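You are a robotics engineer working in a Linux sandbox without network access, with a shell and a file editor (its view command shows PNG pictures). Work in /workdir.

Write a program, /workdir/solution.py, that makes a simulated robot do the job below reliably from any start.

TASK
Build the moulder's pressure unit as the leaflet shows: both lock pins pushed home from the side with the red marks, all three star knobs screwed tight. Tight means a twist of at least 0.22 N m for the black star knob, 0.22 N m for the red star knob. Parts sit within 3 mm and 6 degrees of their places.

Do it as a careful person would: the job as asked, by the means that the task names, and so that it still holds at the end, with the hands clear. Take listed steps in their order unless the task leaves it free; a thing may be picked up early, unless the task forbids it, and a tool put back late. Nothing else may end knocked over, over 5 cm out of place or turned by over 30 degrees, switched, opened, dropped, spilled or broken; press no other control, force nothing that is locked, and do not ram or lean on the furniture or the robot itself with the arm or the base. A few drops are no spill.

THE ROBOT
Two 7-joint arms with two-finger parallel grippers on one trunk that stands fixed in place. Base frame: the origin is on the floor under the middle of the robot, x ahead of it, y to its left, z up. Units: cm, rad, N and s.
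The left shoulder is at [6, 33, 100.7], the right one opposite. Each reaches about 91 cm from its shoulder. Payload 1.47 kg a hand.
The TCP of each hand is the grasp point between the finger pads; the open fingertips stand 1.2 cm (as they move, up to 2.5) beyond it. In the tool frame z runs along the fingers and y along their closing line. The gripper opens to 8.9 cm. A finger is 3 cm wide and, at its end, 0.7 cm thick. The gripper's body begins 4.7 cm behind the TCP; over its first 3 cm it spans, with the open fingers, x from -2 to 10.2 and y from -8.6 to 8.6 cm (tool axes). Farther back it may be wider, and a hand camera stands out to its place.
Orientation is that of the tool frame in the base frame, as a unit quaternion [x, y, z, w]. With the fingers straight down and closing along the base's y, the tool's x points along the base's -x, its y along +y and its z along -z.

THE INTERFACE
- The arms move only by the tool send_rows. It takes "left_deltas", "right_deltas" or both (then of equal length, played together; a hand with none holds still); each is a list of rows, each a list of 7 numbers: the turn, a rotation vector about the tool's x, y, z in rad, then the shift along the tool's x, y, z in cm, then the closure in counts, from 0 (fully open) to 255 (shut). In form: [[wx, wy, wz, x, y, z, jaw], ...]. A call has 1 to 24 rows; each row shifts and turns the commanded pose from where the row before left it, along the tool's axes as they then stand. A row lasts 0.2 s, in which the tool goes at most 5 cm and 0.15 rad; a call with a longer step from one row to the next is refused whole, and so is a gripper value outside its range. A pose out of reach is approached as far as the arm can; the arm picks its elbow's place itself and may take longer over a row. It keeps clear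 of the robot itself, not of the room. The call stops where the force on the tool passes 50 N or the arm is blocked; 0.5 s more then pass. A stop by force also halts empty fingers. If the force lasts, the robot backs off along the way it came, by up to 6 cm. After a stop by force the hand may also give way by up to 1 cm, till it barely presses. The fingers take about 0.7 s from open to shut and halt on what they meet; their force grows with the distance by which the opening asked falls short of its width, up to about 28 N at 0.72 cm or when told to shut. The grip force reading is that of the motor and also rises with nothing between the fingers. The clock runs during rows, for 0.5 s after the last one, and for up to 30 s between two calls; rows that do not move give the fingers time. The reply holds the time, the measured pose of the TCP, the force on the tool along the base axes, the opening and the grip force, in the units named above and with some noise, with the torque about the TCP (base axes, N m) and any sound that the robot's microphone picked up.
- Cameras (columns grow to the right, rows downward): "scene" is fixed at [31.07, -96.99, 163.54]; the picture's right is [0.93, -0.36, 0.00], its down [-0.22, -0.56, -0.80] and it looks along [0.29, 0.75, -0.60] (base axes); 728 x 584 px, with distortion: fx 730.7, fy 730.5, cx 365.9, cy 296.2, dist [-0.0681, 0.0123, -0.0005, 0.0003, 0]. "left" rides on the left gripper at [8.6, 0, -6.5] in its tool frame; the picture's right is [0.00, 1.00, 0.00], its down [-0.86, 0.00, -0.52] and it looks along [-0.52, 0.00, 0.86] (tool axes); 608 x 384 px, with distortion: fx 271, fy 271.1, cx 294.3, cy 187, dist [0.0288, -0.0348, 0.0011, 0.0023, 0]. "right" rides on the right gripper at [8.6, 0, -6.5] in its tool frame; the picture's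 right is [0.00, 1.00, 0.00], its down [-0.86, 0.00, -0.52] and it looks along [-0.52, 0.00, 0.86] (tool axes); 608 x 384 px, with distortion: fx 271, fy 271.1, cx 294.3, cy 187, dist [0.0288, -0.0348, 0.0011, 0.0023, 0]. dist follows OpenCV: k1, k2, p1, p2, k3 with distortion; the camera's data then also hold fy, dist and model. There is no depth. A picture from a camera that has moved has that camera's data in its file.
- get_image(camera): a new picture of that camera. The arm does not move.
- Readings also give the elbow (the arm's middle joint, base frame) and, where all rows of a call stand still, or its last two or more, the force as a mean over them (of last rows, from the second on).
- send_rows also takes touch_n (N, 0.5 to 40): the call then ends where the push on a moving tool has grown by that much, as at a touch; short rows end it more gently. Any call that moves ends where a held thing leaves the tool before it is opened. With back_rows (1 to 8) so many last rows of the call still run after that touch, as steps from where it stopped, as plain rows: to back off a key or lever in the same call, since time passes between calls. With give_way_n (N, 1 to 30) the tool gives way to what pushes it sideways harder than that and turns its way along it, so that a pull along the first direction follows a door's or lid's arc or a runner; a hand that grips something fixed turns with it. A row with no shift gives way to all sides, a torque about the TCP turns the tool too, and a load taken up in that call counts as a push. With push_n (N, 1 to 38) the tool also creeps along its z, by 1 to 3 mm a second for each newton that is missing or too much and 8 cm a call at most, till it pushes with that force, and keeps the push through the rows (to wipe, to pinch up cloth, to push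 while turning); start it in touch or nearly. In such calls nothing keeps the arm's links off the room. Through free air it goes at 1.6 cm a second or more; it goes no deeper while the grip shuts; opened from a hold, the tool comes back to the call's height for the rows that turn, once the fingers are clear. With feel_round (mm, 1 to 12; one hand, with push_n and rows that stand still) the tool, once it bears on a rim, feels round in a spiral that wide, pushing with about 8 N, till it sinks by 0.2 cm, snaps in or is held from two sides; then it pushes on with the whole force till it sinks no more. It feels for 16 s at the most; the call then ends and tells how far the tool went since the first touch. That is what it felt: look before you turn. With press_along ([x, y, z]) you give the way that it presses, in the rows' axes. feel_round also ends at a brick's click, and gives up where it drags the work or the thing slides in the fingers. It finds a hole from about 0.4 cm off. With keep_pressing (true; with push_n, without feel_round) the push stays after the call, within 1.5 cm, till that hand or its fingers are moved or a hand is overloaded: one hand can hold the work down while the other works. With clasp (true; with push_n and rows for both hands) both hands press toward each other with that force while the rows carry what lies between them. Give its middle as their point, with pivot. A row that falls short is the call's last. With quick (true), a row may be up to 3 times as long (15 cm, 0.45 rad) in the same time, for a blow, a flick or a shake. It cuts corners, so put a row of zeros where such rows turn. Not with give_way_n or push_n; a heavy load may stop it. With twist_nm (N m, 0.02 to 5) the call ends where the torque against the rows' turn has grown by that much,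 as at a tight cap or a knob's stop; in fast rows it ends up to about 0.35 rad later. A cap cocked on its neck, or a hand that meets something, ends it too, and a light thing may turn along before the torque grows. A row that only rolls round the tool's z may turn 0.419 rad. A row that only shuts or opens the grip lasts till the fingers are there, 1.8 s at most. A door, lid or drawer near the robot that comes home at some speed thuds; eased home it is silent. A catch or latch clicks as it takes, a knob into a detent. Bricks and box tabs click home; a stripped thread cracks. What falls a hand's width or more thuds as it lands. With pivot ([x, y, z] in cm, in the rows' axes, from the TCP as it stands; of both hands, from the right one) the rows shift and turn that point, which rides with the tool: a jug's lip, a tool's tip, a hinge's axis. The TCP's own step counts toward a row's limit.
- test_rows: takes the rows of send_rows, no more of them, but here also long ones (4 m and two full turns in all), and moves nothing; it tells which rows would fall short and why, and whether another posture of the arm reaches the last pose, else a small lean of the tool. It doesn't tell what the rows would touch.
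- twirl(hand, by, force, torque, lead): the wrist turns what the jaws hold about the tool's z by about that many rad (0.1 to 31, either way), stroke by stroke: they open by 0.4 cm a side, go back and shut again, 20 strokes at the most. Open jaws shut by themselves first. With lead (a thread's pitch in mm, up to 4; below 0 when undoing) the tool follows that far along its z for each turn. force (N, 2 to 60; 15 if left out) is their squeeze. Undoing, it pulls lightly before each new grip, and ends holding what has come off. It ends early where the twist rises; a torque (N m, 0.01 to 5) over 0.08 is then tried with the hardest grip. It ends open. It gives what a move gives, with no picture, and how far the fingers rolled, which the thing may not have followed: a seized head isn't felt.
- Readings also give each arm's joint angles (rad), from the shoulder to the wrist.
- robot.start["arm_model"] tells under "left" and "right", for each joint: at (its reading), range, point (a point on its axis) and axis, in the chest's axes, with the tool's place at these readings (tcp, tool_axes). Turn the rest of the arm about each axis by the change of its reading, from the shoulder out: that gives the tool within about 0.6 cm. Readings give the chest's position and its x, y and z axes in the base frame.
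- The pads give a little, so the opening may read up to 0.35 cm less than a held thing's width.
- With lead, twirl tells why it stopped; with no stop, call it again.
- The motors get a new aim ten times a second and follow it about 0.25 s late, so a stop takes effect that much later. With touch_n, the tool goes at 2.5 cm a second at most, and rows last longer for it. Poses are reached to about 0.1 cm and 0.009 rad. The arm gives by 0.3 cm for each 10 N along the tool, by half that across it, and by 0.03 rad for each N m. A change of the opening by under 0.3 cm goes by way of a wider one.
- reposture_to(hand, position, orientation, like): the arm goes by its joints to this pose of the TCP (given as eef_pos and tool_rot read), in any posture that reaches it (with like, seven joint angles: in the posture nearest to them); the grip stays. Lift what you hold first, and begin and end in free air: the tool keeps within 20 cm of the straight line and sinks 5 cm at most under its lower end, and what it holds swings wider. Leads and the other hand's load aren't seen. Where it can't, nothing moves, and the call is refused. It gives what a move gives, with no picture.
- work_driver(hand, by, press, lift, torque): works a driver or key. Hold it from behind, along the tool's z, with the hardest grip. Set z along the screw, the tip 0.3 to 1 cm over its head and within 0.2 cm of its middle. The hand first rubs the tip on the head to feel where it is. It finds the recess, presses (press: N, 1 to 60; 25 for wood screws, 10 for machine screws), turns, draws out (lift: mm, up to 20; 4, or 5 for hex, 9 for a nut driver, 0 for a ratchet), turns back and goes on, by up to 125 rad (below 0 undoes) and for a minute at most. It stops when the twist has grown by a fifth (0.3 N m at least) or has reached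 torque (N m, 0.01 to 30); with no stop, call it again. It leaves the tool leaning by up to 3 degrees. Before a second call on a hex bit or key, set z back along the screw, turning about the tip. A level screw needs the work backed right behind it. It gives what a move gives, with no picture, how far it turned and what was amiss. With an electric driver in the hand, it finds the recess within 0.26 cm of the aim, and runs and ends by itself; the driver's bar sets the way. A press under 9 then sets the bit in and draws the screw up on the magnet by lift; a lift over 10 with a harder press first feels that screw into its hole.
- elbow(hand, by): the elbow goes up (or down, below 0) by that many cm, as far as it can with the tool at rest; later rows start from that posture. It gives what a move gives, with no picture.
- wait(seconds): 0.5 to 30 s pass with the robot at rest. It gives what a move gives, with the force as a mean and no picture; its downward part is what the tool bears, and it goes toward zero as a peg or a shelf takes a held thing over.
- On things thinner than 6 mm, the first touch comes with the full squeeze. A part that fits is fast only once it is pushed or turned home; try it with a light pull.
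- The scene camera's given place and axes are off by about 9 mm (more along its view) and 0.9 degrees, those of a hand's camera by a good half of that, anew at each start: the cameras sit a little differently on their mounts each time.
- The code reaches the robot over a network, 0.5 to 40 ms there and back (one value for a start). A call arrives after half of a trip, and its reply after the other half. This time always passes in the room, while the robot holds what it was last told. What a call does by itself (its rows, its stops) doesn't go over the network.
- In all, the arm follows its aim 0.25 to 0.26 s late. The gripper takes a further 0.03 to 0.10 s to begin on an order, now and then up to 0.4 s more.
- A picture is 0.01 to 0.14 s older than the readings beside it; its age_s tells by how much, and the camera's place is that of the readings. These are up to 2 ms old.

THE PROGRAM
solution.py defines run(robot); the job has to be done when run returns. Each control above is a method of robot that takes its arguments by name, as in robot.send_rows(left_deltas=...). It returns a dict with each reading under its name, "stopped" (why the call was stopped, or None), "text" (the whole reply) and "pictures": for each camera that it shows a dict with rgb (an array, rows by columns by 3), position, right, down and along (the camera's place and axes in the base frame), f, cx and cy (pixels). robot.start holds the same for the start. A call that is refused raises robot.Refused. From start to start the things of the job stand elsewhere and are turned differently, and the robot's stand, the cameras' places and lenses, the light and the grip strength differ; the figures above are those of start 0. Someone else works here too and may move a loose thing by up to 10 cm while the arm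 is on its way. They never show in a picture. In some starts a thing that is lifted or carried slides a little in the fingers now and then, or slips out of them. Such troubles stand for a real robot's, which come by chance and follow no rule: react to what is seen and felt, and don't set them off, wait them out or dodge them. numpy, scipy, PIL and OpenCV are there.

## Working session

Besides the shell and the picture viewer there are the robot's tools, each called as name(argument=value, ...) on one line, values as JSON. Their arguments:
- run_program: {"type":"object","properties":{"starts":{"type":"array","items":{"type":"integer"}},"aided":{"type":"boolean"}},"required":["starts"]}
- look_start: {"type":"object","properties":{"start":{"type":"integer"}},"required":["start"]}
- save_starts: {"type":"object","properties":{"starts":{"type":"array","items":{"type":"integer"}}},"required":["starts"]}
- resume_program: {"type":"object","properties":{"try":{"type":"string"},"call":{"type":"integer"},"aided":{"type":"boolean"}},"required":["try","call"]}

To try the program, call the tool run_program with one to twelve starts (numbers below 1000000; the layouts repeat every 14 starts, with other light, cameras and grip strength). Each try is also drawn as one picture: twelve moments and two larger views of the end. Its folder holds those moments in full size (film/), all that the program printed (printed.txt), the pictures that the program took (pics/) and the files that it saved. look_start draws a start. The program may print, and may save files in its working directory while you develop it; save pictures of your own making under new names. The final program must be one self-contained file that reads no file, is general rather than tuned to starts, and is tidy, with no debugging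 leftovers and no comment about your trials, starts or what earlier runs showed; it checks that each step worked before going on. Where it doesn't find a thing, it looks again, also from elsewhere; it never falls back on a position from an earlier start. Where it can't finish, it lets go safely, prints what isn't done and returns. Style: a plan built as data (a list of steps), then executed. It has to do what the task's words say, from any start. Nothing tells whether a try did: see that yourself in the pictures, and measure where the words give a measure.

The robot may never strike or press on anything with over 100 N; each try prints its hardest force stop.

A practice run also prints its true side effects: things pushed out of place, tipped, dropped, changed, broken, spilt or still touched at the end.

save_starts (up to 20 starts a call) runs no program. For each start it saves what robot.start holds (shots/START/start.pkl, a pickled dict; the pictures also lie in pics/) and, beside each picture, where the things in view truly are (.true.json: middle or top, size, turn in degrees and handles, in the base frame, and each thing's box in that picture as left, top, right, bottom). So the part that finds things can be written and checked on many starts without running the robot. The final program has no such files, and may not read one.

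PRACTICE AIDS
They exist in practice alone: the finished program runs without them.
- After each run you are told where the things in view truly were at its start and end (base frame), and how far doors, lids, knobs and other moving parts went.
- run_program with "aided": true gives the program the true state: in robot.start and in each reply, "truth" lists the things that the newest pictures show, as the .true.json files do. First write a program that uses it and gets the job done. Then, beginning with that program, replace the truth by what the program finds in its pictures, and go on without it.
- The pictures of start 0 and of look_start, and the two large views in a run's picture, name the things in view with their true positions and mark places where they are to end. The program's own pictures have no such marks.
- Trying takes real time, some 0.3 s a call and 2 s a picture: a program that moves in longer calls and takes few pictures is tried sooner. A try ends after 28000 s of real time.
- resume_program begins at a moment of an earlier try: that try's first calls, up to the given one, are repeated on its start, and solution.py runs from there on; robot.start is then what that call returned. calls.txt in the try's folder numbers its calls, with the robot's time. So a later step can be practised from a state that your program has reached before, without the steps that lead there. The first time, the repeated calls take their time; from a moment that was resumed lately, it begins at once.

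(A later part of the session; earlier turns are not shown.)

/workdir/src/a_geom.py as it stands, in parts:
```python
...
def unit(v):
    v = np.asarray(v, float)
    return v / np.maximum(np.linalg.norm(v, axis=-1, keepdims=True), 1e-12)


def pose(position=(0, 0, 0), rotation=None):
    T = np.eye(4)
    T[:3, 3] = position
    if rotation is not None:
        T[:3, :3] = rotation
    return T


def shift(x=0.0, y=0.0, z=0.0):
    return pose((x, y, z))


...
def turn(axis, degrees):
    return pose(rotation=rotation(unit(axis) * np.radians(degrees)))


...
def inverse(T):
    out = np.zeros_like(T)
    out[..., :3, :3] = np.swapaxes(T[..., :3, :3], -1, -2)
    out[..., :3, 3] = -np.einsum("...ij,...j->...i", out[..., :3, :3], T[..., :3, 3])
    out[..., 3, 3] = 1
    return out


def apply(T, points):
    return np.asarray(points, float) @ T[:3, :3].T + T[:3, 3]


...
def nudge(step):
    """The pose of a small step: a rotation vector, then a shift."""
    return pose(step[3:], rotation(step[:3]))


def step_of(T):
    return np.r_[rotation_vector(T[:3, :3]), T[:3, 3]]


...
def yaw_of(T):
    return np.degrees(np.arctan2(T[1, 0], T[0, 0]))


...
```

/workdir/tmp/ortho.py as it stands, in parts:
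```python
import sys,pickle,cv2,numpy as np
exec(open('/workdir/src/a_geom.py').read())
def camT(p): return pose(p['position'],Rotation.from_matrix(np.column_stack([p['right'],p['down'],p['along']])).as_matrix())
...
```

View /workdir/tmp/a.png

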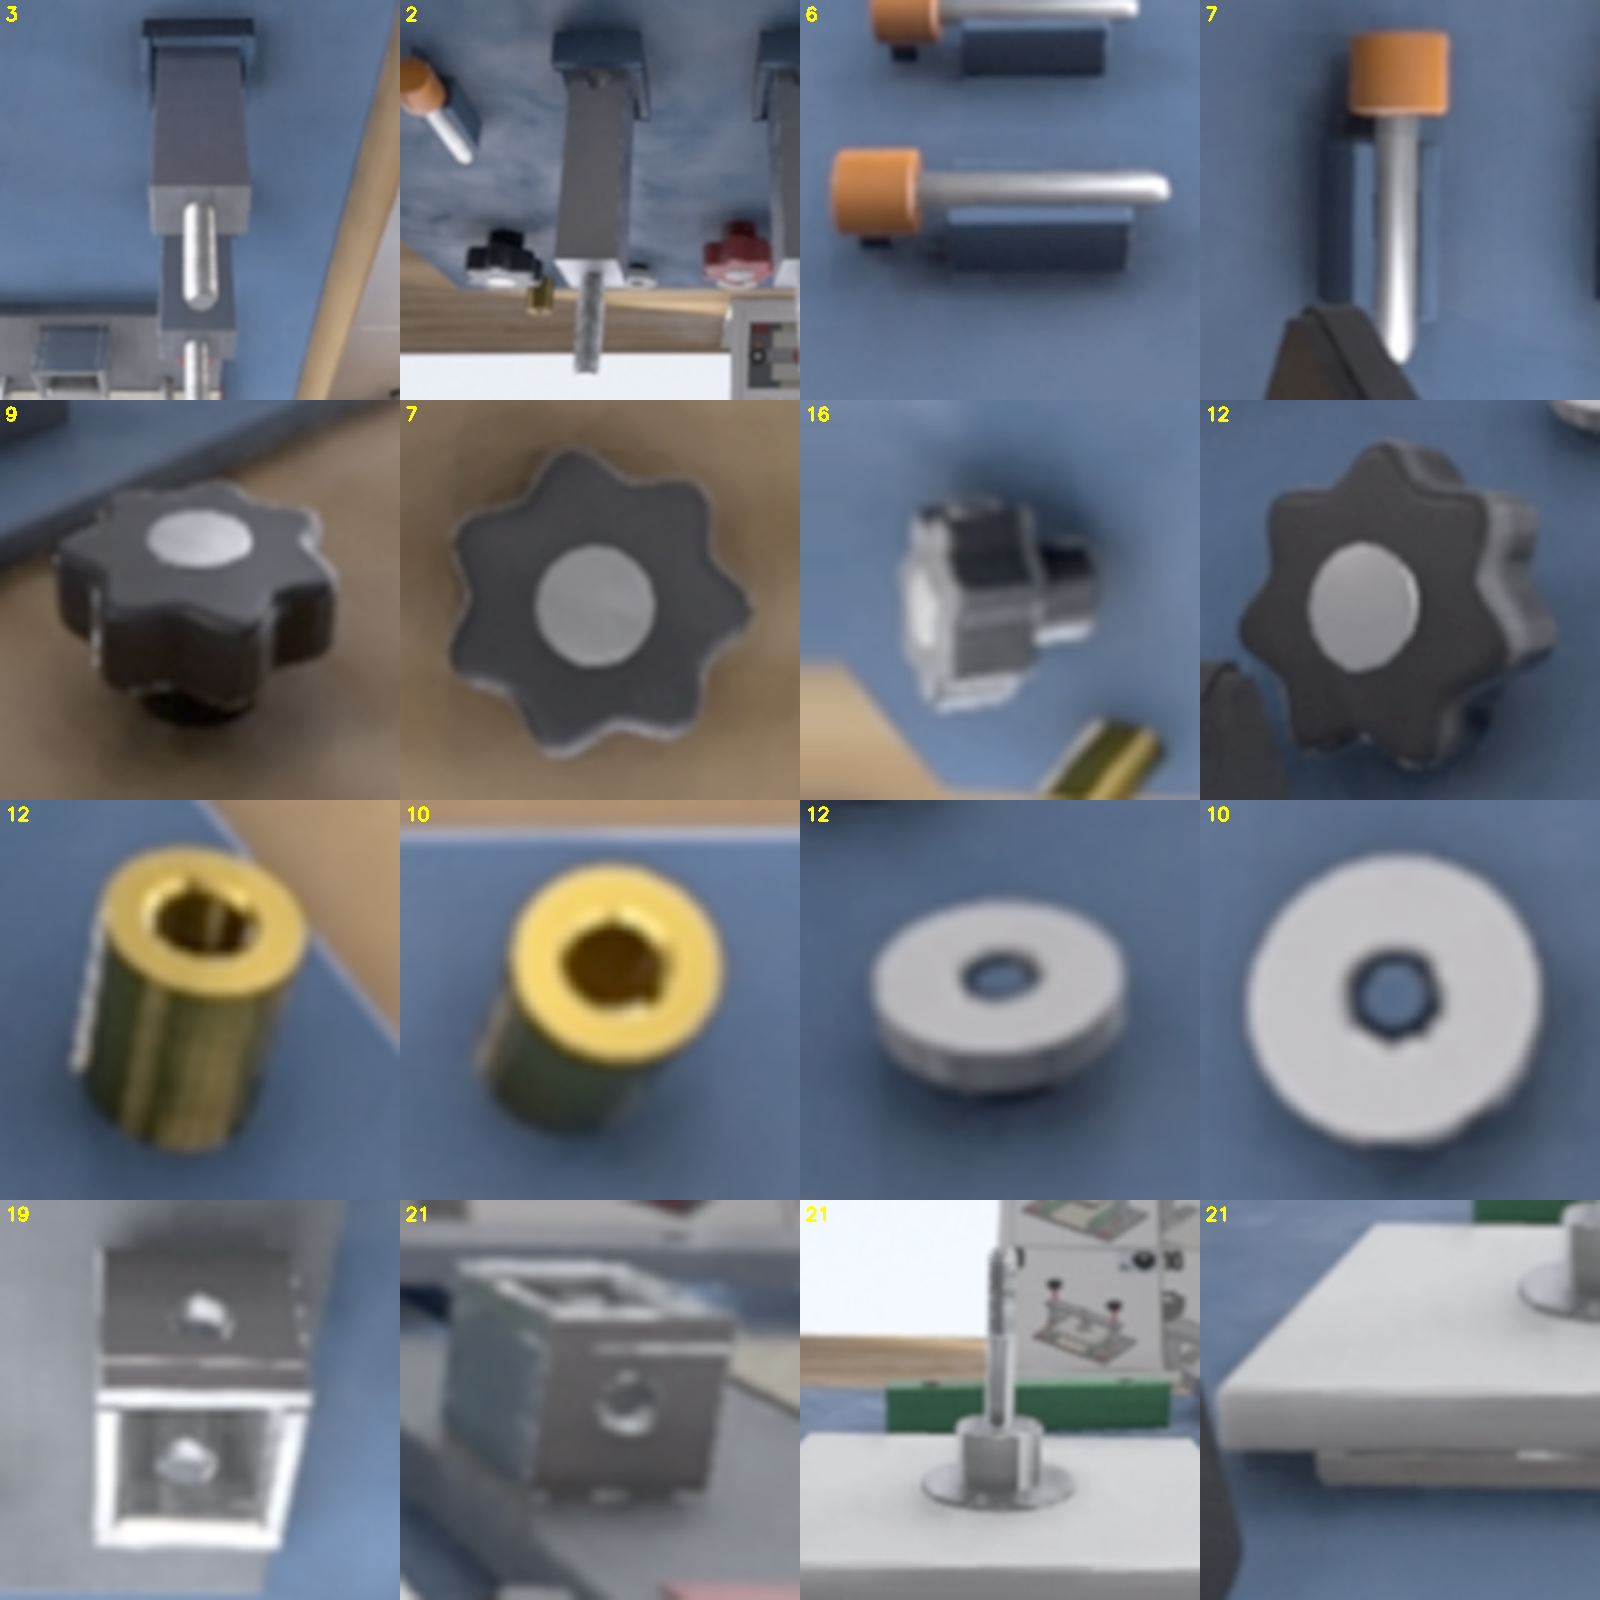

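```bash
cd /workdir; cat > src/b_shape.py <<'E'

# ---------------------------------------------------------------- shapes


class Shape:
    """A rigid thing made of boxes and upright cylinders, with the edges that a picture shows of it."""

    def __init__(self, spacing=0.4):
        self.spacing = spacing
        self.centres, self.halves = np.zeros((0, 3)), np.zeros((0, 3))
        self.round = np.zeros(0, bool)
        self.edge_points, self.edge_ways = np.zeros((0, 3)), np.zeros((0, 3))
        self.edge_trust = np.zeros(0)
        self.barrels = []

    def count(self, length):
        return max(2, int(length / self.spacing + 0.513))

    def solid(self, size, z0, z1, at=(0, 0), is_round=False):
        self.centres = np.vstack([self.centres, [*at, (z0 + z1) / 2]])
        self.halves = np.vstack([self.halves, [size[0] / 2, size[1] / 2, (z1 - z0) / 2]])
        self.round = np.append(self.round, is_round)
        return self

    def edge(self, points, ways, trust):
        if trust:
            self.edge_points = np.vstack([self.edge_points, points])
            self.edge_ways = np.vstack([self.edge_ways, np.broadcast_to(unit(ways), points.shape)])
            self.edge_trust = np.r_[self.edge_trust, np.full(len(points), trust)]
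        return self

    def line(self, a, b, trust=1.0):
        a, b = np.array(a, float), np.array(b, float)
        n = self.count(np.linalg.norm(b - a))
        return self.edge(a + np.outer((np.arange(n) + 1) / (n + 1), b - a), b - a, trust)

    def outline(self, size, z, at=(0, 0), trust=1.0):
        corners = np.array([[1, 1], [-1, 1], [-1, -1], [1, -1]]) * np.array(size) / 2 + at
        for a, b in zip(corners, np.roll(corners, 1, axis=0)):
            self.line([*a, z], [*b, z], trust)
        return self

    def ring(self, diameter, z, at=(0, 0), trust=1.0, lobes=0, depth=0.0):
        n = max(16, self.count(np.pi * diameter)) if not lobes else 8 * lobes

        def point(a):
            radius = diameter / 2 - depth * (1 - np.cos(lobes * a)) / 2
            return np.column_stack([at[0] + radius * np.cos(a), at[1] + radius * np.sin(a), np.full(n, z)])

        angles = np.arange(n) * 2 * np.pi / n
        return self.edge(point(angles), point(angles + 0.01) - point(angles - 0.01), trust)

    def box(self, size, z0, z1, at=(0, 0), trust=(0.5, 1.0, 1.0)):
        """trust: how clearly its lower, upright and upper edges show."""
        self.solid(size, z0, z1, at)
        self.outline(size, z0, at, trust[0]).outline(size, z1, at, trust[2])
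        for signs in itertools.product((-0.5, 0.5), repeat=2):
            corner = np.array(at) + np.array(signs) * size
            self.line([*corner, z0], [*corner, z1], trust[1])
        return self

    def cylinder(self, diameter, z0, z1, at=(0, 0), trust=(0.5, 1.0, 1.0)):
        self.solid((diameter, diameter), z0, z1, at, True)
        self.ring(diameter, z0, at, trust[0]).ring(diameter, z1, at, trust[2])
        if trust[1]:
            self.barrels.append((np.array(at, float), diameter / 2, z0, z1, trust[1]))
        return self

    def edges_from(self, eye):
        """Points, ways and trust of all edges, with the outlines of round solids as seen from eye."""
        points, ways, trust = [self.edge_points], [self.edge_ways], [self.edge_trust]
        for at, radius, z0, z1, weight in self.barrels:
            offset = eye[:2] - at
            distance = np.linalg.norm(offset)
            if distance > 1.05 * radius:
                n = self.count(z1 - z0)
                heights = z0 + (z1 - z0) * (np.arange(n) + 1) / (n + 1)
                for side in (-1, 1):
                    a = np.arctan2(offset[1], offset[0]) + side * np.arccos(radius / distance)
                    points.append(np.column_stack([np.tile(at + radius * np.array([np.cos(a), np.sin(a)]), (n, 1)), heights]))
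                    ways.append(np.tile(Z, (n, 1)))
                    trust.append(np.full(n, weight))
        return np.vstack(points), np.vstack(ways), np.concatenate(trust)

    def entry(self, eye, targets, grow=0.0):
        """For each solid and each ray from eye (0) to a target (1): where the ray enters, or infinity."""
        ray = (targets - eye)[None]
        ray = np.where(np.abs(ray) < 1e-9, 1e-9, ray)
        start = (eye - self.centres)[:, None]
        half = np.maximum(self.halves + grow, 1e-3)[:, None]
        a, b = (-half - start) / ray, (half - start) / ray
        near, far = np.minimum(a, b).max(-1), np.maximum(a, b).min(-1)
        if self.round.any():
            flat, base = ray[..., :2], start[self.round][..., :2]
            aa, bb = (flat ** 2).sum(-1), (flat * base).sum(-1)
            square = bb ** 2 - aa * ((base ** 2).sum(-1) - half[self.round][..., 0] ** 2)
            root = np.sqrt(np.maximum(square, 0))
            near[self.round] = np.where(square > 0, np.maximum(near[self.round], (-bb - root) / aa), np.inf)
            far[self.round] = np.minimum(far[self.round], (root - bb) / aa)
        return np.where((near < far) & (near > 0), near, np.inf)

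    def hides(self, eye, targets, grow=0.0):
        return (self.entry(eye, targets, grow) < 1).any(0)

    def distance(self, points):
        """Signed distance of points (..., 3) from the shape."""
        nearest = np.full(points.shape[:-1], np.inf)
        for centre, half, is_round in zip(self.centres, self.halves, self.round):
            d = np.abs(points - centre)
            if is_round:
                d = np.stack([np.hypot(d[..., 0], d[..., 1]) - half[0], d[..., 2] - half[2]], -1)
            else:
                d = d - half
            nearest = np.minimum(nearest, np.sqrt((np.maximum(d, 0) ** 2).sum(-1)) + np.minimum(d.max(-1), 0))
        return nearest

E
cat > tmp/dims.py <<'E'
def build(D):
    S={}
    s=Shape(0.5); h=D['bed_h']
    s.box((24,D['bed_w']),0,h,trust=(0,0,0.5)).outline((D['pad_w'],D['pad_l']),h+D['pad_t'],trust=1.5)
    for k in(-1,1):
        s.outline((D['mark_w'],D['mark_l']),h+D['mark_t'],(k*D['mark_x'],D['mark_y']),1.5)
        s.box((D['sock_w'],D['sock_l']),h,D['sock_h'],(k*D['sock_x'],0),(0.3,0.5,0.5))
        for j in(-1,1): s.cylinder(D['dowel_d'],h,D['dowel_h'],(k*D['dowel_x'],j*D['dowel_y']),(0,0.5,0))
    S['bed']=s
    S['upright']=Shape().box((1.8,2.6),0,D['up_h'],trust=(0,1,1)).cylinder(D['stud_d'],D['up_h'],D['up_top'],trust=(0,0.7,0.3))
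    S['pin']=Shape(0.25).cylinder(D['head_d'],0,D['head_l'],trust=(1,1,1)).cylinder(D['pin_d'],D['head_l'],5.2,trust=(0,0.7,0))
    s=Shape().box((D['g_w'],D['g_l']),0,D['g_h'])
    for k in(-1,1): s.ring(D['g_hole'],D['g_h'],(0,k*D['g_y']))
    S['guide']=s
    s=Shape().box((D['t_w'],D['t_l']),0,D['t_h'],trust=(.5,.5,0)).box((D['p_w'],D['p_l']),D['t_h'],D['p_h'],trust=(1,1,1)).ring(D['fl_d'],D['p_h']+D['fl_t']).cylinder(D['boss_d'],D['p_h'],D['boss_h'],trust=(0,.7,.5)).cylinder(D['pstud_d'],D['boss_h'],D['p_top'],trust=(0,.7,.3))
    S['plate']=s
    S['sleeve']=Shape(0.25).cylinder(D['sl_d'],0,D['sl_h']).ring(D['sl_hole'],D['sl_h'],trust=0.5)
    s=Shape(0.5).box((D['bar_l'],D['bar_w']),0,D['bar_h'])
    for k in(-1,0,1): s.ring(D['bar_hole'],D['bar_h'],(k*D['bar_x'],0))
    S['bar']=s
    S['washer']=Shape(0.25).cylinder(D['w_d'],0,D['w_h']).ring(D['w_hole'],D['w_h'])
    s=Shape(0.25).cylinder(D['hub_d'],0,D['hub_h'],trust=(.7,.7,0)).solid((3.8,3.8),D['hub_h'],D['k_h'],is_round=True)
    s.ring(D['k_d'],D['k_h'],lobes=7,depth=D['k_depth']).ring(D['k_d'],D['hub_h'],lobes=7,depth=D['k_depth'],trust=.5).ring(D['cap_d'],D['cap_h'],trust=1.5)
    S['knob']=s
    return S
D0=dict(bed_h=1.2,bed_w=15,pad_w=10,pad_l=15,pad_t=0.05,mark_w=3.4,mark_l=1.8,mark_t=0.02,mark_x=9.6,mark_y=-6.1,sock_w=2.7,sock_l=3.5,sock_h=4.0,sock_x=10,dowel_d=0.6,dowel_h=2.6,dowel_x=5.9,dowel_y=4.5,
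 up_h=8,stud_d=0.8,up_top=10.5,head_d=1.4,head_l=1.2,pin_d=0.6,g_w=1.6,g_l=13,g_h=2.2,g_hole=0.8,g_y=4.5,t_w=10,t_l=11,t_h=1.0,p_w=13.6,p_l=11,p_h=2.0,fl_d=3.6,fl_t=0.1,boss_d=2.0,boss_h=3.4,pstud_d=0.8,p_top=8.4,
 sl_d=1.8,sl_h=2.3,sl_hole=0.9,bar_l=24,bar_w=3.2,bar_h=1,bar_hole=0.9,bar_x=10,w_d=2.6,w_h=0.5,w_hole=0.9,hub_d=1.8,hub_h=1.2,k_h=2.6,k_d=4.3,k_depth=0.45,cap_d=1.7,cap_h=2.65)
E
cat > tmp/ba.py <<'E'
import pickle,sys
for f in ('src/a_geom.py','src/b_shape.py','tmp/dims.py'): exec(open('/workdir/'+f).read())
np.set_printoptions(precision=3,suppress=True,linewidth=150)
def tipz(w): return 1.2+np.sqrt(5.5**2-(w/2-0.9)**2)-4.204
def fingers(w):
    s=Shape(); t=tipz(w)
    for k in(-1,1): s.solid((3.2,1.0),t-4,t,(0,k*(w/2+0.5))).solid((3.8,4),t-8,t-3.6,(0,k*(w/2+2)))
    return s
class V:
    def __init__(s,p):
        s.p=p; s.cam=p['cam']; s.nom=pose(p['position'],Rotation.from_matrix(np.column_stack([p['right'],p['down'],p['along']])).as_matrix())
        s.img=cv2.GaussianBlur(p['rgb'].astype('f4'),(0,0),0.6); s.k=np.array([p['f'],p['fy'],p['cx'],p['cy'],*p['dist'][:4]])
    def T(s): return s.nom@M[s.cam]
    def px(s,c,k=None):
        fx,fy,cx,cy,k1,k2,p1,p2=s.k+(LENS[s.cam] if k is None else k)
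        x,y=c[...,0]/c[...,2],c[...,1]/c[...,2]; r=x*x+y*y; f=1+k1*r+k2*r*r
        return np.stack([fx*(x*f+2*p1*x*y+p2*(r+2*x*x))+cx,fy*(y*f+p1*(r+2*y*y)+2*p2*x*y)+cy],-1)
M={'left':np.eye(4),'right':np.eye(4),'scene':np.eye(4)}; LENS={c:np.zeros(8) for c in M}
def samples(v,name,T,S,bodies):
    C=v.T(); eye=C[:3,3]; P,W,tr=S[name].edges_from(apply(inverse(T),eye)); Pw=apply(T,P); c=apply(inverse(C),Pw)
    ok=(c[:,2]>3)&(np.hypot(c[:,0],c[:,1])<1.15*c[:,2]); c[~ok]=[0,0,1]
    uv=v.px(c); H,Wd=v.img.shape[:2]; ok&=(uv[:,0]>6)&(uv[:,0]<Wd-7)&(uv[:,1]>6)&(uv[:,1]<H-7)
    for n2,T2 in bodies:
        I=inverse(T2); ok&=~S[n2].hides(apply(I,eye),apply(I,Pw),-0.02 if T2 is T else 0.1)
    for h in('left','right'):
        I=inverse(v.p['T'+h]); ok&=~fingers(v.p['open'+h]).hides(apply(I,eye),apply(I,Pw),0.15)
    t=v.px(c+0.01*W@T[:3,:3].T@C[:3,:3])-uv; t=unit(t); n=np.stack([-t[:,1],t[:,0]],-1)
    return np.flatnonzero(ok),uv[ok],n[ok],tr[ok]
def search(v,uv,n,R):
    s=np.arange(-R-1,R+1.01,0.5); t=np.stack([n[:,1],-n[:,0]],-1)
    prof=0
    for a in(-1,0,1):
        g=(uv[:,None]+s[None,:,None]*n[:,None]+a*t[:,None]).astype('f4')
        prof=prof+cv2.remap(v.img,g[...,0],g[...,1],cv2.INTER_CUBIC,borderMode=cv2.BORDER_REPLICATE)/3
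    g=np.linalg.norm(prof[:,2:]-prof[:,:-2],axis=-1); s=s[1:-1]
    peak=(g[:,1:-1]>=g[:,2:])&(g[:,1:-1]>g[:,:-2]); sc=peak*np.sqrt(g[:,1:-1])*np.exp(-0.5*(s[1:-1]/(0.7*R))**2)
    i=sc.argmax(1)+1; k=np.arange(len(i)); a,b,c=g[k,i-1],g[k,i],g[k,i+1]
    off=s[i]+0.25*(a-c)/np.minimum(a-2*b+c,-1e-6)
    return off,np.where(sc.max(1)>0,b,0)
def ba(views,bodies,D,free,R,sig,use=None,lens=False,flat=True,verbose=False):
    S=build(D); cams=sorted({v.cam for v in views}); nb=len(bodies); nl=8*len(cams) if lens else 0
    N=6*len(cams)+6*nb+len(free)+nl; H=np.zeros((N,N)); g=np.zeros(N); Sd=[build({**D,k:D[k]+1e-4}) for k in free]; st={}
    for v in views:
        C=v.T(); Ci=inverse(C)
        for b,(name,T) in enumerate(bodies):
            if use and not use(v,b): continue
            if np.linalg.norm(T[:3,3]-C[:3,3])>(38 if v.cam!='scene' else 300): continue
            idx,uv,n,tr=samples(v,name,T,S,bodies)
            if len(idx)<8: continue
            eye=apply(inverse(T),C[:3,3]); P=S[name].edges_from(eye)[0][idx]; A=Ci@T; c=apply(A,P)
            off,mag=search(v,uv,n,R)
            G=np.stack([((v.px(c+1e-4*e)-uv)*n).sum(1)/1e-4 for e in np.eye(3)],-1); Go=G@A[:3,:3]
            J=np.zeros((len(idx),N)); ic=6*cams.index(v.cam); J[:,ic:ic+6]=-np.hstack([np.cross(c,G),G])
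            ib=6*len(cams)+6*b; J[:,ib:ib+6]=np.hstack([np.cross(P,Go),Go])
            for j,s2 in enumerate(Sd):
                P2=s2[name].edges_from(eye)[0]
                J[:,6*len(cams)+6*nb+j]=((P2[idx]-P)*Go).sum(1)/1e-4
            if lens:
                for j in range(8): J[:,N-nl+8*cams.index(v.cam)+j]=((v.px(c,LENS[v.cam]+1e-4*np.eye(8)[j])-uv)*n).sum(1)/1e-4
            w=tr**2*np.clip((mag-3)/15,0,1)/(1+(off/sig)**2)**2
            H+=J.T@(J*w[:,None]); g+=J.T@(w*off); st.setdefault(name,[]).append(off[mag>8])
    pr=np.r_[np.tile([1/.02]*3+[1]*3,len(cams)),np.tile([5]*3+[.5]*3,nb),np.full(len(free),3.),np.tile([1,1,1,1,100,100,500,500],len(cams))[:nl]]**2
    H+=np.diag(pr)*0.3
    if flat:
        for b,(name,T) in enumerate(bodies):
            ib=6*len(cams)+6*b
            if name=='pin': continue
            e=T[:3,:3].T@np.cross(T[:3,2],Z)
            for k in(0,1): H[ib+k,ib+k]+=1e7; g[ib+k]+=1e7*e[k]
            z0=REST[b]; H[ib+5,ib+5]+=1e5; g[ib+5]+=1e5*(z0-T[2,3])
    x=np.linalg.solve(H,g); sd=np.sqrt(np.diag(np.linalg.inv(H)))
    for i,c in enumerate(cams): M[c]=M[c]@nudge(x[6*i:6*i+6])
    for b in range(nb): ib=6*len(cams)+6*b; bodies[b]=(bodies[b][0],bodies[b][1]@nudge(x[ib:ib+6]))
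    for j,k in enumerate(free): D[k]+=x[6*len(cams)+6*nb+j]
    if lens:
        for i,c in enumerate(cams): LENS[c]=LENS[c]+x[N-nl+8*i:N-nl+8*i+8]
    if verbose:
        print({k:round(float(np.median(np.abs(np.concatenate(a)))),2) for k,a in st.items()})
        print(' '.join(f"{k}={D[k]:.3f}({sd[6*len(cams)+6*nb+j]:.2f})" for j,k in enumerate(free)))
def draw(v,bodies,S,s=3):
    im=cv2.resize(v.p['rgb'][...,::-1],None,fx=s,fy=s,interpolation=cv2.INTER_CUBIC)
    for name,T in bodies:
        for u in samples(v,name,T,S,bodies)[1]: cv2.circle(im,tuple(np.round(((u+.5)*s-.5)*16).astype(int)),16,(0,255,255),-1,cv2.LINE_AA,4)
    return im
E
cat > tmp/ba1.py <<'E'
exec(open('/workdir/tmp/ba.py').read())
P=pickle.load(open('runs/003_start1/pics.pkl','rb'))
views=[V(p) for p in P if p['cam']!='scene']
B=lambda n,x,y,z,yaw:(n,shift(x,y,z)@turn(Z,yaw))
bodies=[B('bed',65.4,4.5,75,-90),B('bar',81.5,4.5,76,-90),B('plate',63.5,26,75,-90),B('guide',76.9,24.7,75,10),B('guide',63.3,51.4,74,-119),B('upright',59.5,-14.5,75,-90),B('upright',59.5,-21,75,-90),
 B('washer',80.5,-15.5,75.7,0),B('washer',80.5,-22,75.7,0),B('sleeve',83.4,-28.9,75,0),B('knob',59.5,-40.3,74,138),B('knob',74,-15.7,75,90),('pin',shift(58.2,-27,76.3)@turn(Y,90)),('pin',shift(58.2,-32,76.3)@turn(Y,90))]
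REST=[T[2,3] for n,T in bodies]
D=dict(D0)
# coarse: mounts from the bed's high-contrast edges
for R,sig in [(14,10),(14,8),(12,6),(10,5),(8,4),(6,3),(5,2),(4,1.5),(3,1),(3,1)]:
    bb=list(bodies); ba(views,bb,D,[],R,sig,use=lambda v,b:b in(0,1,7,8,12,13))
    if R<7: bodies=bb
    print(R,step_of(M['left']),step_of(M['right']))
pickle.dump((M,bodies,D,REST),open('tmp/ba1.pkl','wb'))
S=build(D)
cv2.imwrite('tmp/a.png',np.vstack([np.hstack([draw(views[i],bodies,S,1.5) for i in r]) for r in((0,4),(13,16),(18,19))]))
E
time python3 tmp/ba1.py
```

```text
14 [ 0.001 -0.001 -0.008  0.179  0.406 -0.024] [ 0.005 -0.004 -0.003  0.244 -0.089  0.143]
14 [-0.     0.001 -0.01   0.311  0.639 -0.215] [ 0.01  -0.003  0.     0.239 -0.043  0.203]
12 [-0.001  0.006 -0.009  0.264  0.73  -0.383] [ 0.01  -0.003  0.001  0.236 -0.037  0.22 ]
10 [ 0.001  0.009 -0.009  0.209  0.812 -0.442] [ 0.011 -0.003  0.001  0.23  -0.032  0.222]
8 [ 0.005  0.01  -0.009  0.184  0.924 -0.434] [ 0.011 -0.003  0.001  0.229 -0.027  0.224]
6 [ 0.007  0.01  -0.009  0.177  1.001 -0.415] [ 0.011 -0.003  0.001  0.236 -0.017  0.231]
5 [ 0.007  0.01  -0.009  0.18   0.991 -0.426] [ 0.011 -0.003  0.001  0.234 -0.018  0.235]
4 [ 0.006  0.01  -0.008  0.187  0.982 -0.423] [ 0.011 -0.003  0.001  0.236 -0.015  0.237]
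3 [ 0.005  0.01  -0.008  0.197  0.965 -0.413] [ 0.011 -0.003  0.001  0.24  -0.012  0.239]
3 [ 0.005  0.01  -0.008  0.206  0.947 -0.409] [ 0.011 -0.003  0.001  0.241 -0.011  0.239]
real	0m10.216s
user	0m14.460s
sys	0m0.451s
```

View /workdir/tmp/a.png

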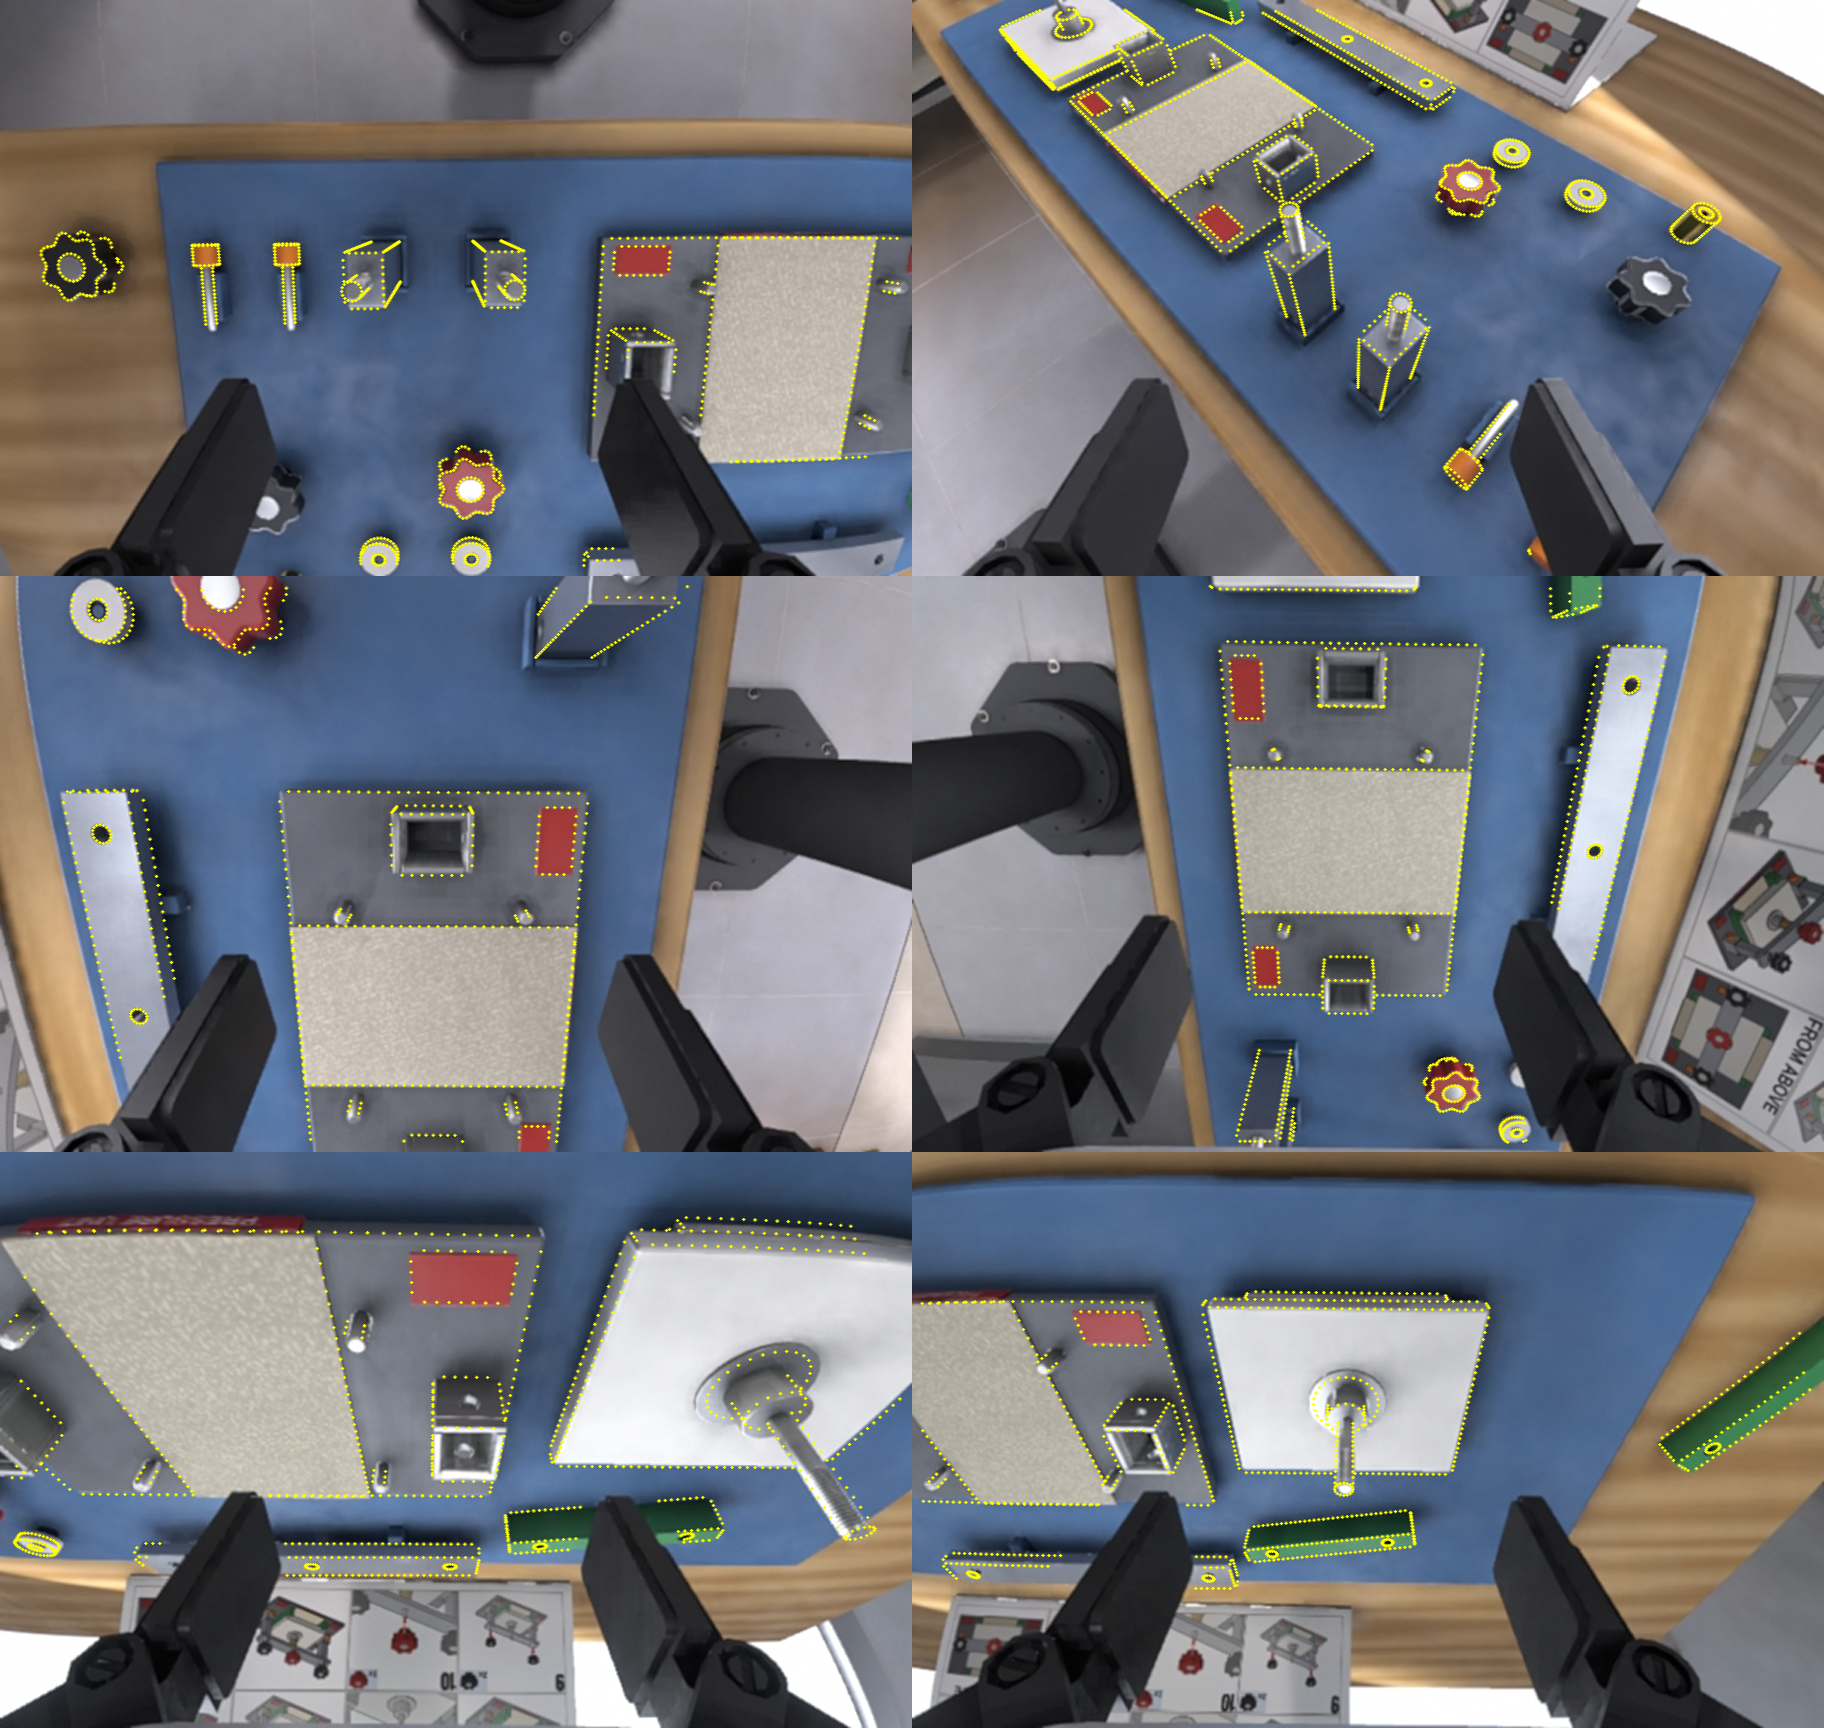

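```bash
cd /workdir; cat > tmp/ba2.py <<'E'
exec(open('/workdir/tmp/ba.py').read())
P=pickle.load(open('runs/003_start1/pics.pkl','rb'))
views=[V(p) for p in P if p['cam']!='scene']
M,bodies,D,REST=pickle.load(open('tmp/ba1.pkl','rb'))
D.update(fl_d=4.4,boss_d=2.2,boss_h=3.8,p_h=2.2,dowel_h=2.8)
free=[k for k in D if k not in('mark_t',)]
for i,(R,sig) in enumerate([(4,2),(4,1.5),(3,1),(3,1),(3,1),(2,.7),(2,.7),(2,.7),(2,.5),(2,.5),(2,.5),(2,.5)]):
    ba(views,bodies,D,free,R,sig,verbose=i==11)
print(step_of(M['left']),step_of(M['right']))
for n,T in bodies: print(n,T[:3,3],round(yaw_of(T),2))
pickle.dump((M,bodies,D,REST),open('tmp/ba2.pkl','wb'))
for i in range(4): ba(views,bodies,D,free,2,.5,lens=True,verbose=i==3)
print(LENS)
print(step_of(M['left']),step_of(M['right']))
E
export OMP_NUM_THREADS=1 OPENBLAS_NUM_THREADS=1; time python3 tmp/ba2.py
```

```text
{'bed': 0.39, 'upright': 0.55, 'washer': 0.26, 'knob': 0.41, 'pin': 0.47, 'bar': 0.2, 'sleeve': 0.4, 'guide': 0.26, 'plate': 0.31}
bed_h=1.268(0.01) bed_w=14.963(0.02) pad_w=9.971(0.01) pad_l=15.056(0.01) pad_t=0.180(0.01) mark_w=3.419(0.01) mark_l=1.800(0.01) mark_x=9.528(0.01) mark_y=-6.146(0.01) sock_w=2.671(0.03) sock_l=3.499(0.04) sock_h=3.943(0.02) sock_x=10.022(0.01) dowel_d=0.649(0.04) dowel_h=2.800(0.61) dowel_x=5.955(0.03) dowel_y=4.561(0.03) up_h=7.865(0.02) stud_d=0.779(0.02) up_top=10.414(0.05) head_d=1.379(0.01) head_l=1.233(0.01) pin_d=0.536(0.01) g_w=1.579(0.01) g_l=12.908(0.02) g_h=2.191(0.01) g_hole=0.816(0.02) g_y=4.511(0.02) t_w=10.275(0.11) t_l=11.065(0.03) t_h=0.673(0.01) p_w=13.577(0.01) p_l=10.988(0.02) p_h=1.751(0.01) fl_d=4.321(0.03) fl_t=0.217(0.02) boss_d=2.323(0.04) boss_h=3.572(0.04) pstud_d=0.707(0.03) p_top=8.363(0.05) sl_d=1.822(0.02) sl_h=2.231(0.02) sl_hole=0.851(0.07) bar_l=24.032(0.03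) bar_w=3.241(0.01) bar_h=0.983(0.01) bar_hole=0.894(0.02) bar_x=10.014(0.01) w_d=2.618(0.01) w_h=0.455(0.01) w_hole=0.875(0.01) hub_d=2.102(0.03) hub_h=1.299(0.03) k_h=2.587(0.01) k_d=4.280(0.02) k_depth=0.415(0.01) cap_d=1.594(0.01) cap_h=2.739(0.01)
[-0.     0.01  -0.013  0.139  0.824 -0.571] [ 0.009 -0.001  0.002  0.179 -0.039  0.186]
bed [65.568  4.527 75.   ] -90.02
bar [81.547  4.528 76.   ] -90.02
plate [63.553 26.048 75.   ] -89.89
guide [76.936 24.79  75.   ] 10.06
guide [63.308 51.434 74.   ] -118.66
upright [ 59.505 -14.525  75.   ] -89.25
upright [ 59.521 -21.004  75.   ] -91.34
washer [ 80.53  -15.493  75.7  ] 0.53
washer [ 80.521 -22.007  75.7  ] 0.09
sleeve [ 83.41  -28.927  75.   ] -0.03
knob [ 59.598 -40.235  74.   ] 138.25
knob [ 74.037 -15.712  75.   ] 89.17
pin [ 58.232 -26.982  76.282] 0.23
pin [ 58.231 -32.004  76.281] -2.81
{'bed': 0.37, 'upright': 0.53, 'washer': 0.24, 'knob': 0.39, 'pin': 0.47, 'bar': 0.18, 'sleeve': 0.38, 'guide': 0.22, 'plate': 0.29}
bed_h=1.260(0.01) bed_w=14.983(0.02) pad_w=9.967(0.01) pad_l=15.065(0.01) pad_t=0.189(0.01) mark_w=3.421(0.01) mark_l=1.807(0.01) mark_x=9.526(0.01) mark_y=-6.152(0.01) sock_w=2.676(0.03) sock_l=3.512(0.04) sock_h=3.936(0.02) sock_x=10.022(0.01) dowel_d=0.652(0.04) dowel_h=2.800(0.61) dowel_x=5.951(0.03) dowel_y=4.574(0.03) up_h=7.847(0.02) stud_d=0.786(0.02) up_top=10.394(0.05) head_d=1.375(0.01) head_l=1.238(0.01) pin_d=0.534(0.01) g_w=1.583(0.01) g_l=12.908(0.02) g_h=2.177(0.01) g_hole=0.816(0.02) g_y=4.515(0.02) t_w=10.265(0.11) t_l=11.051(0.03) t_h=0.680(0.01) p_w=13.576(0.01) p_l=10.983(0.02) p_h=1.751(0.01) fl_d=4.322(0.03) fl_t=0.216(0.02) boss_d=2.326(0.04) boss_h=3.563(0.04) pstud_d=0.710(0.03) p_top=8.362(0.05) sl_d=1.824(0.02) sl_h=2.236(0.02) sl_hole=0.853(0.07) bar_l=24.023(0.03) bar_w=3.237(0.01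) bar_h=0.980(0.01) bar_hole=0.894(0.02) bar_x=10.011(0.01) w_d=2.620(0.01) w_h=0.457(0.01) w_hole=0.875(0.01) hub_d=2.109(0.04) hub_h=1.302(0.03) k_h=2.591(0.01) k_d=4.287(0.02) k_depth=0.407(0.01) cap_d=1.599(0.01) cap_h=2.738(0.01)
{'left': array([ 0.069,  0.263, -1.507, -1.631,  0.002, -0.001, -0.001, -0.001]), 'right': array([-0.353, -0.259, -0.615, -0.341,  0.005, -0.003, -0.   , -0.   ]), 'scene': array([0., 0., 0., 0., 0., 0., 0., 0.])}
[ 0.005  0.006 -0.013  0.107  0.795 -0.579] [ 0.011 -0.002  0.002  0.161 -0.04   0.165]
real	1m7.363s
user	1m4.571s
sys	0m0.229s
```

```bash
cd /workdir; cat > tmp/ba3.py <<'E'
exec(open('/workdir/tmp/ba.py').read())
P=pickle.load(open('runs/003_start1/pics.pkl','rb'))
views=[V(p) for p in P if p['cam']!='scene']
M,bodies,D,REST=pickle.load(open('tmp/ba2.pkl','rb'))
S=build(D)
def res(v,s=3):
    im=cv2.resize(v.p['rgb'][...,::-1],None,fx=s,fy=s,interpolation=cv2.INTER_CUBIC)
    for name,T in bodies:
        i,uv,n,tr=samples(v,name,T,S,bodies)
        if len(i)<3: continue
        off,mag=search(v,uv,n,2)
        for u,k,o,m in zip(uv,n,off,mag):
            a=tuple(np.round(((u+.5)*s-.5)*16).astype(int)); b=tuple(np.round(((u+k*o*5+.5)*s-.5)*16).astype(int))
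            cv2.circle(im,a,16,(0,255,255),-1,cv2.LINE_AA,4)
            if m>8: cv2.line(im,a,b,(255,0,255),1,cv2.LINE_AA,4)
    return im
cv2.imwrite('tmp/a.png',np.vstack([res(views[17])[:1000],res(views[13])[150:]]))
E
python3 tmp/ba3.py
```

```text
(no output)
```

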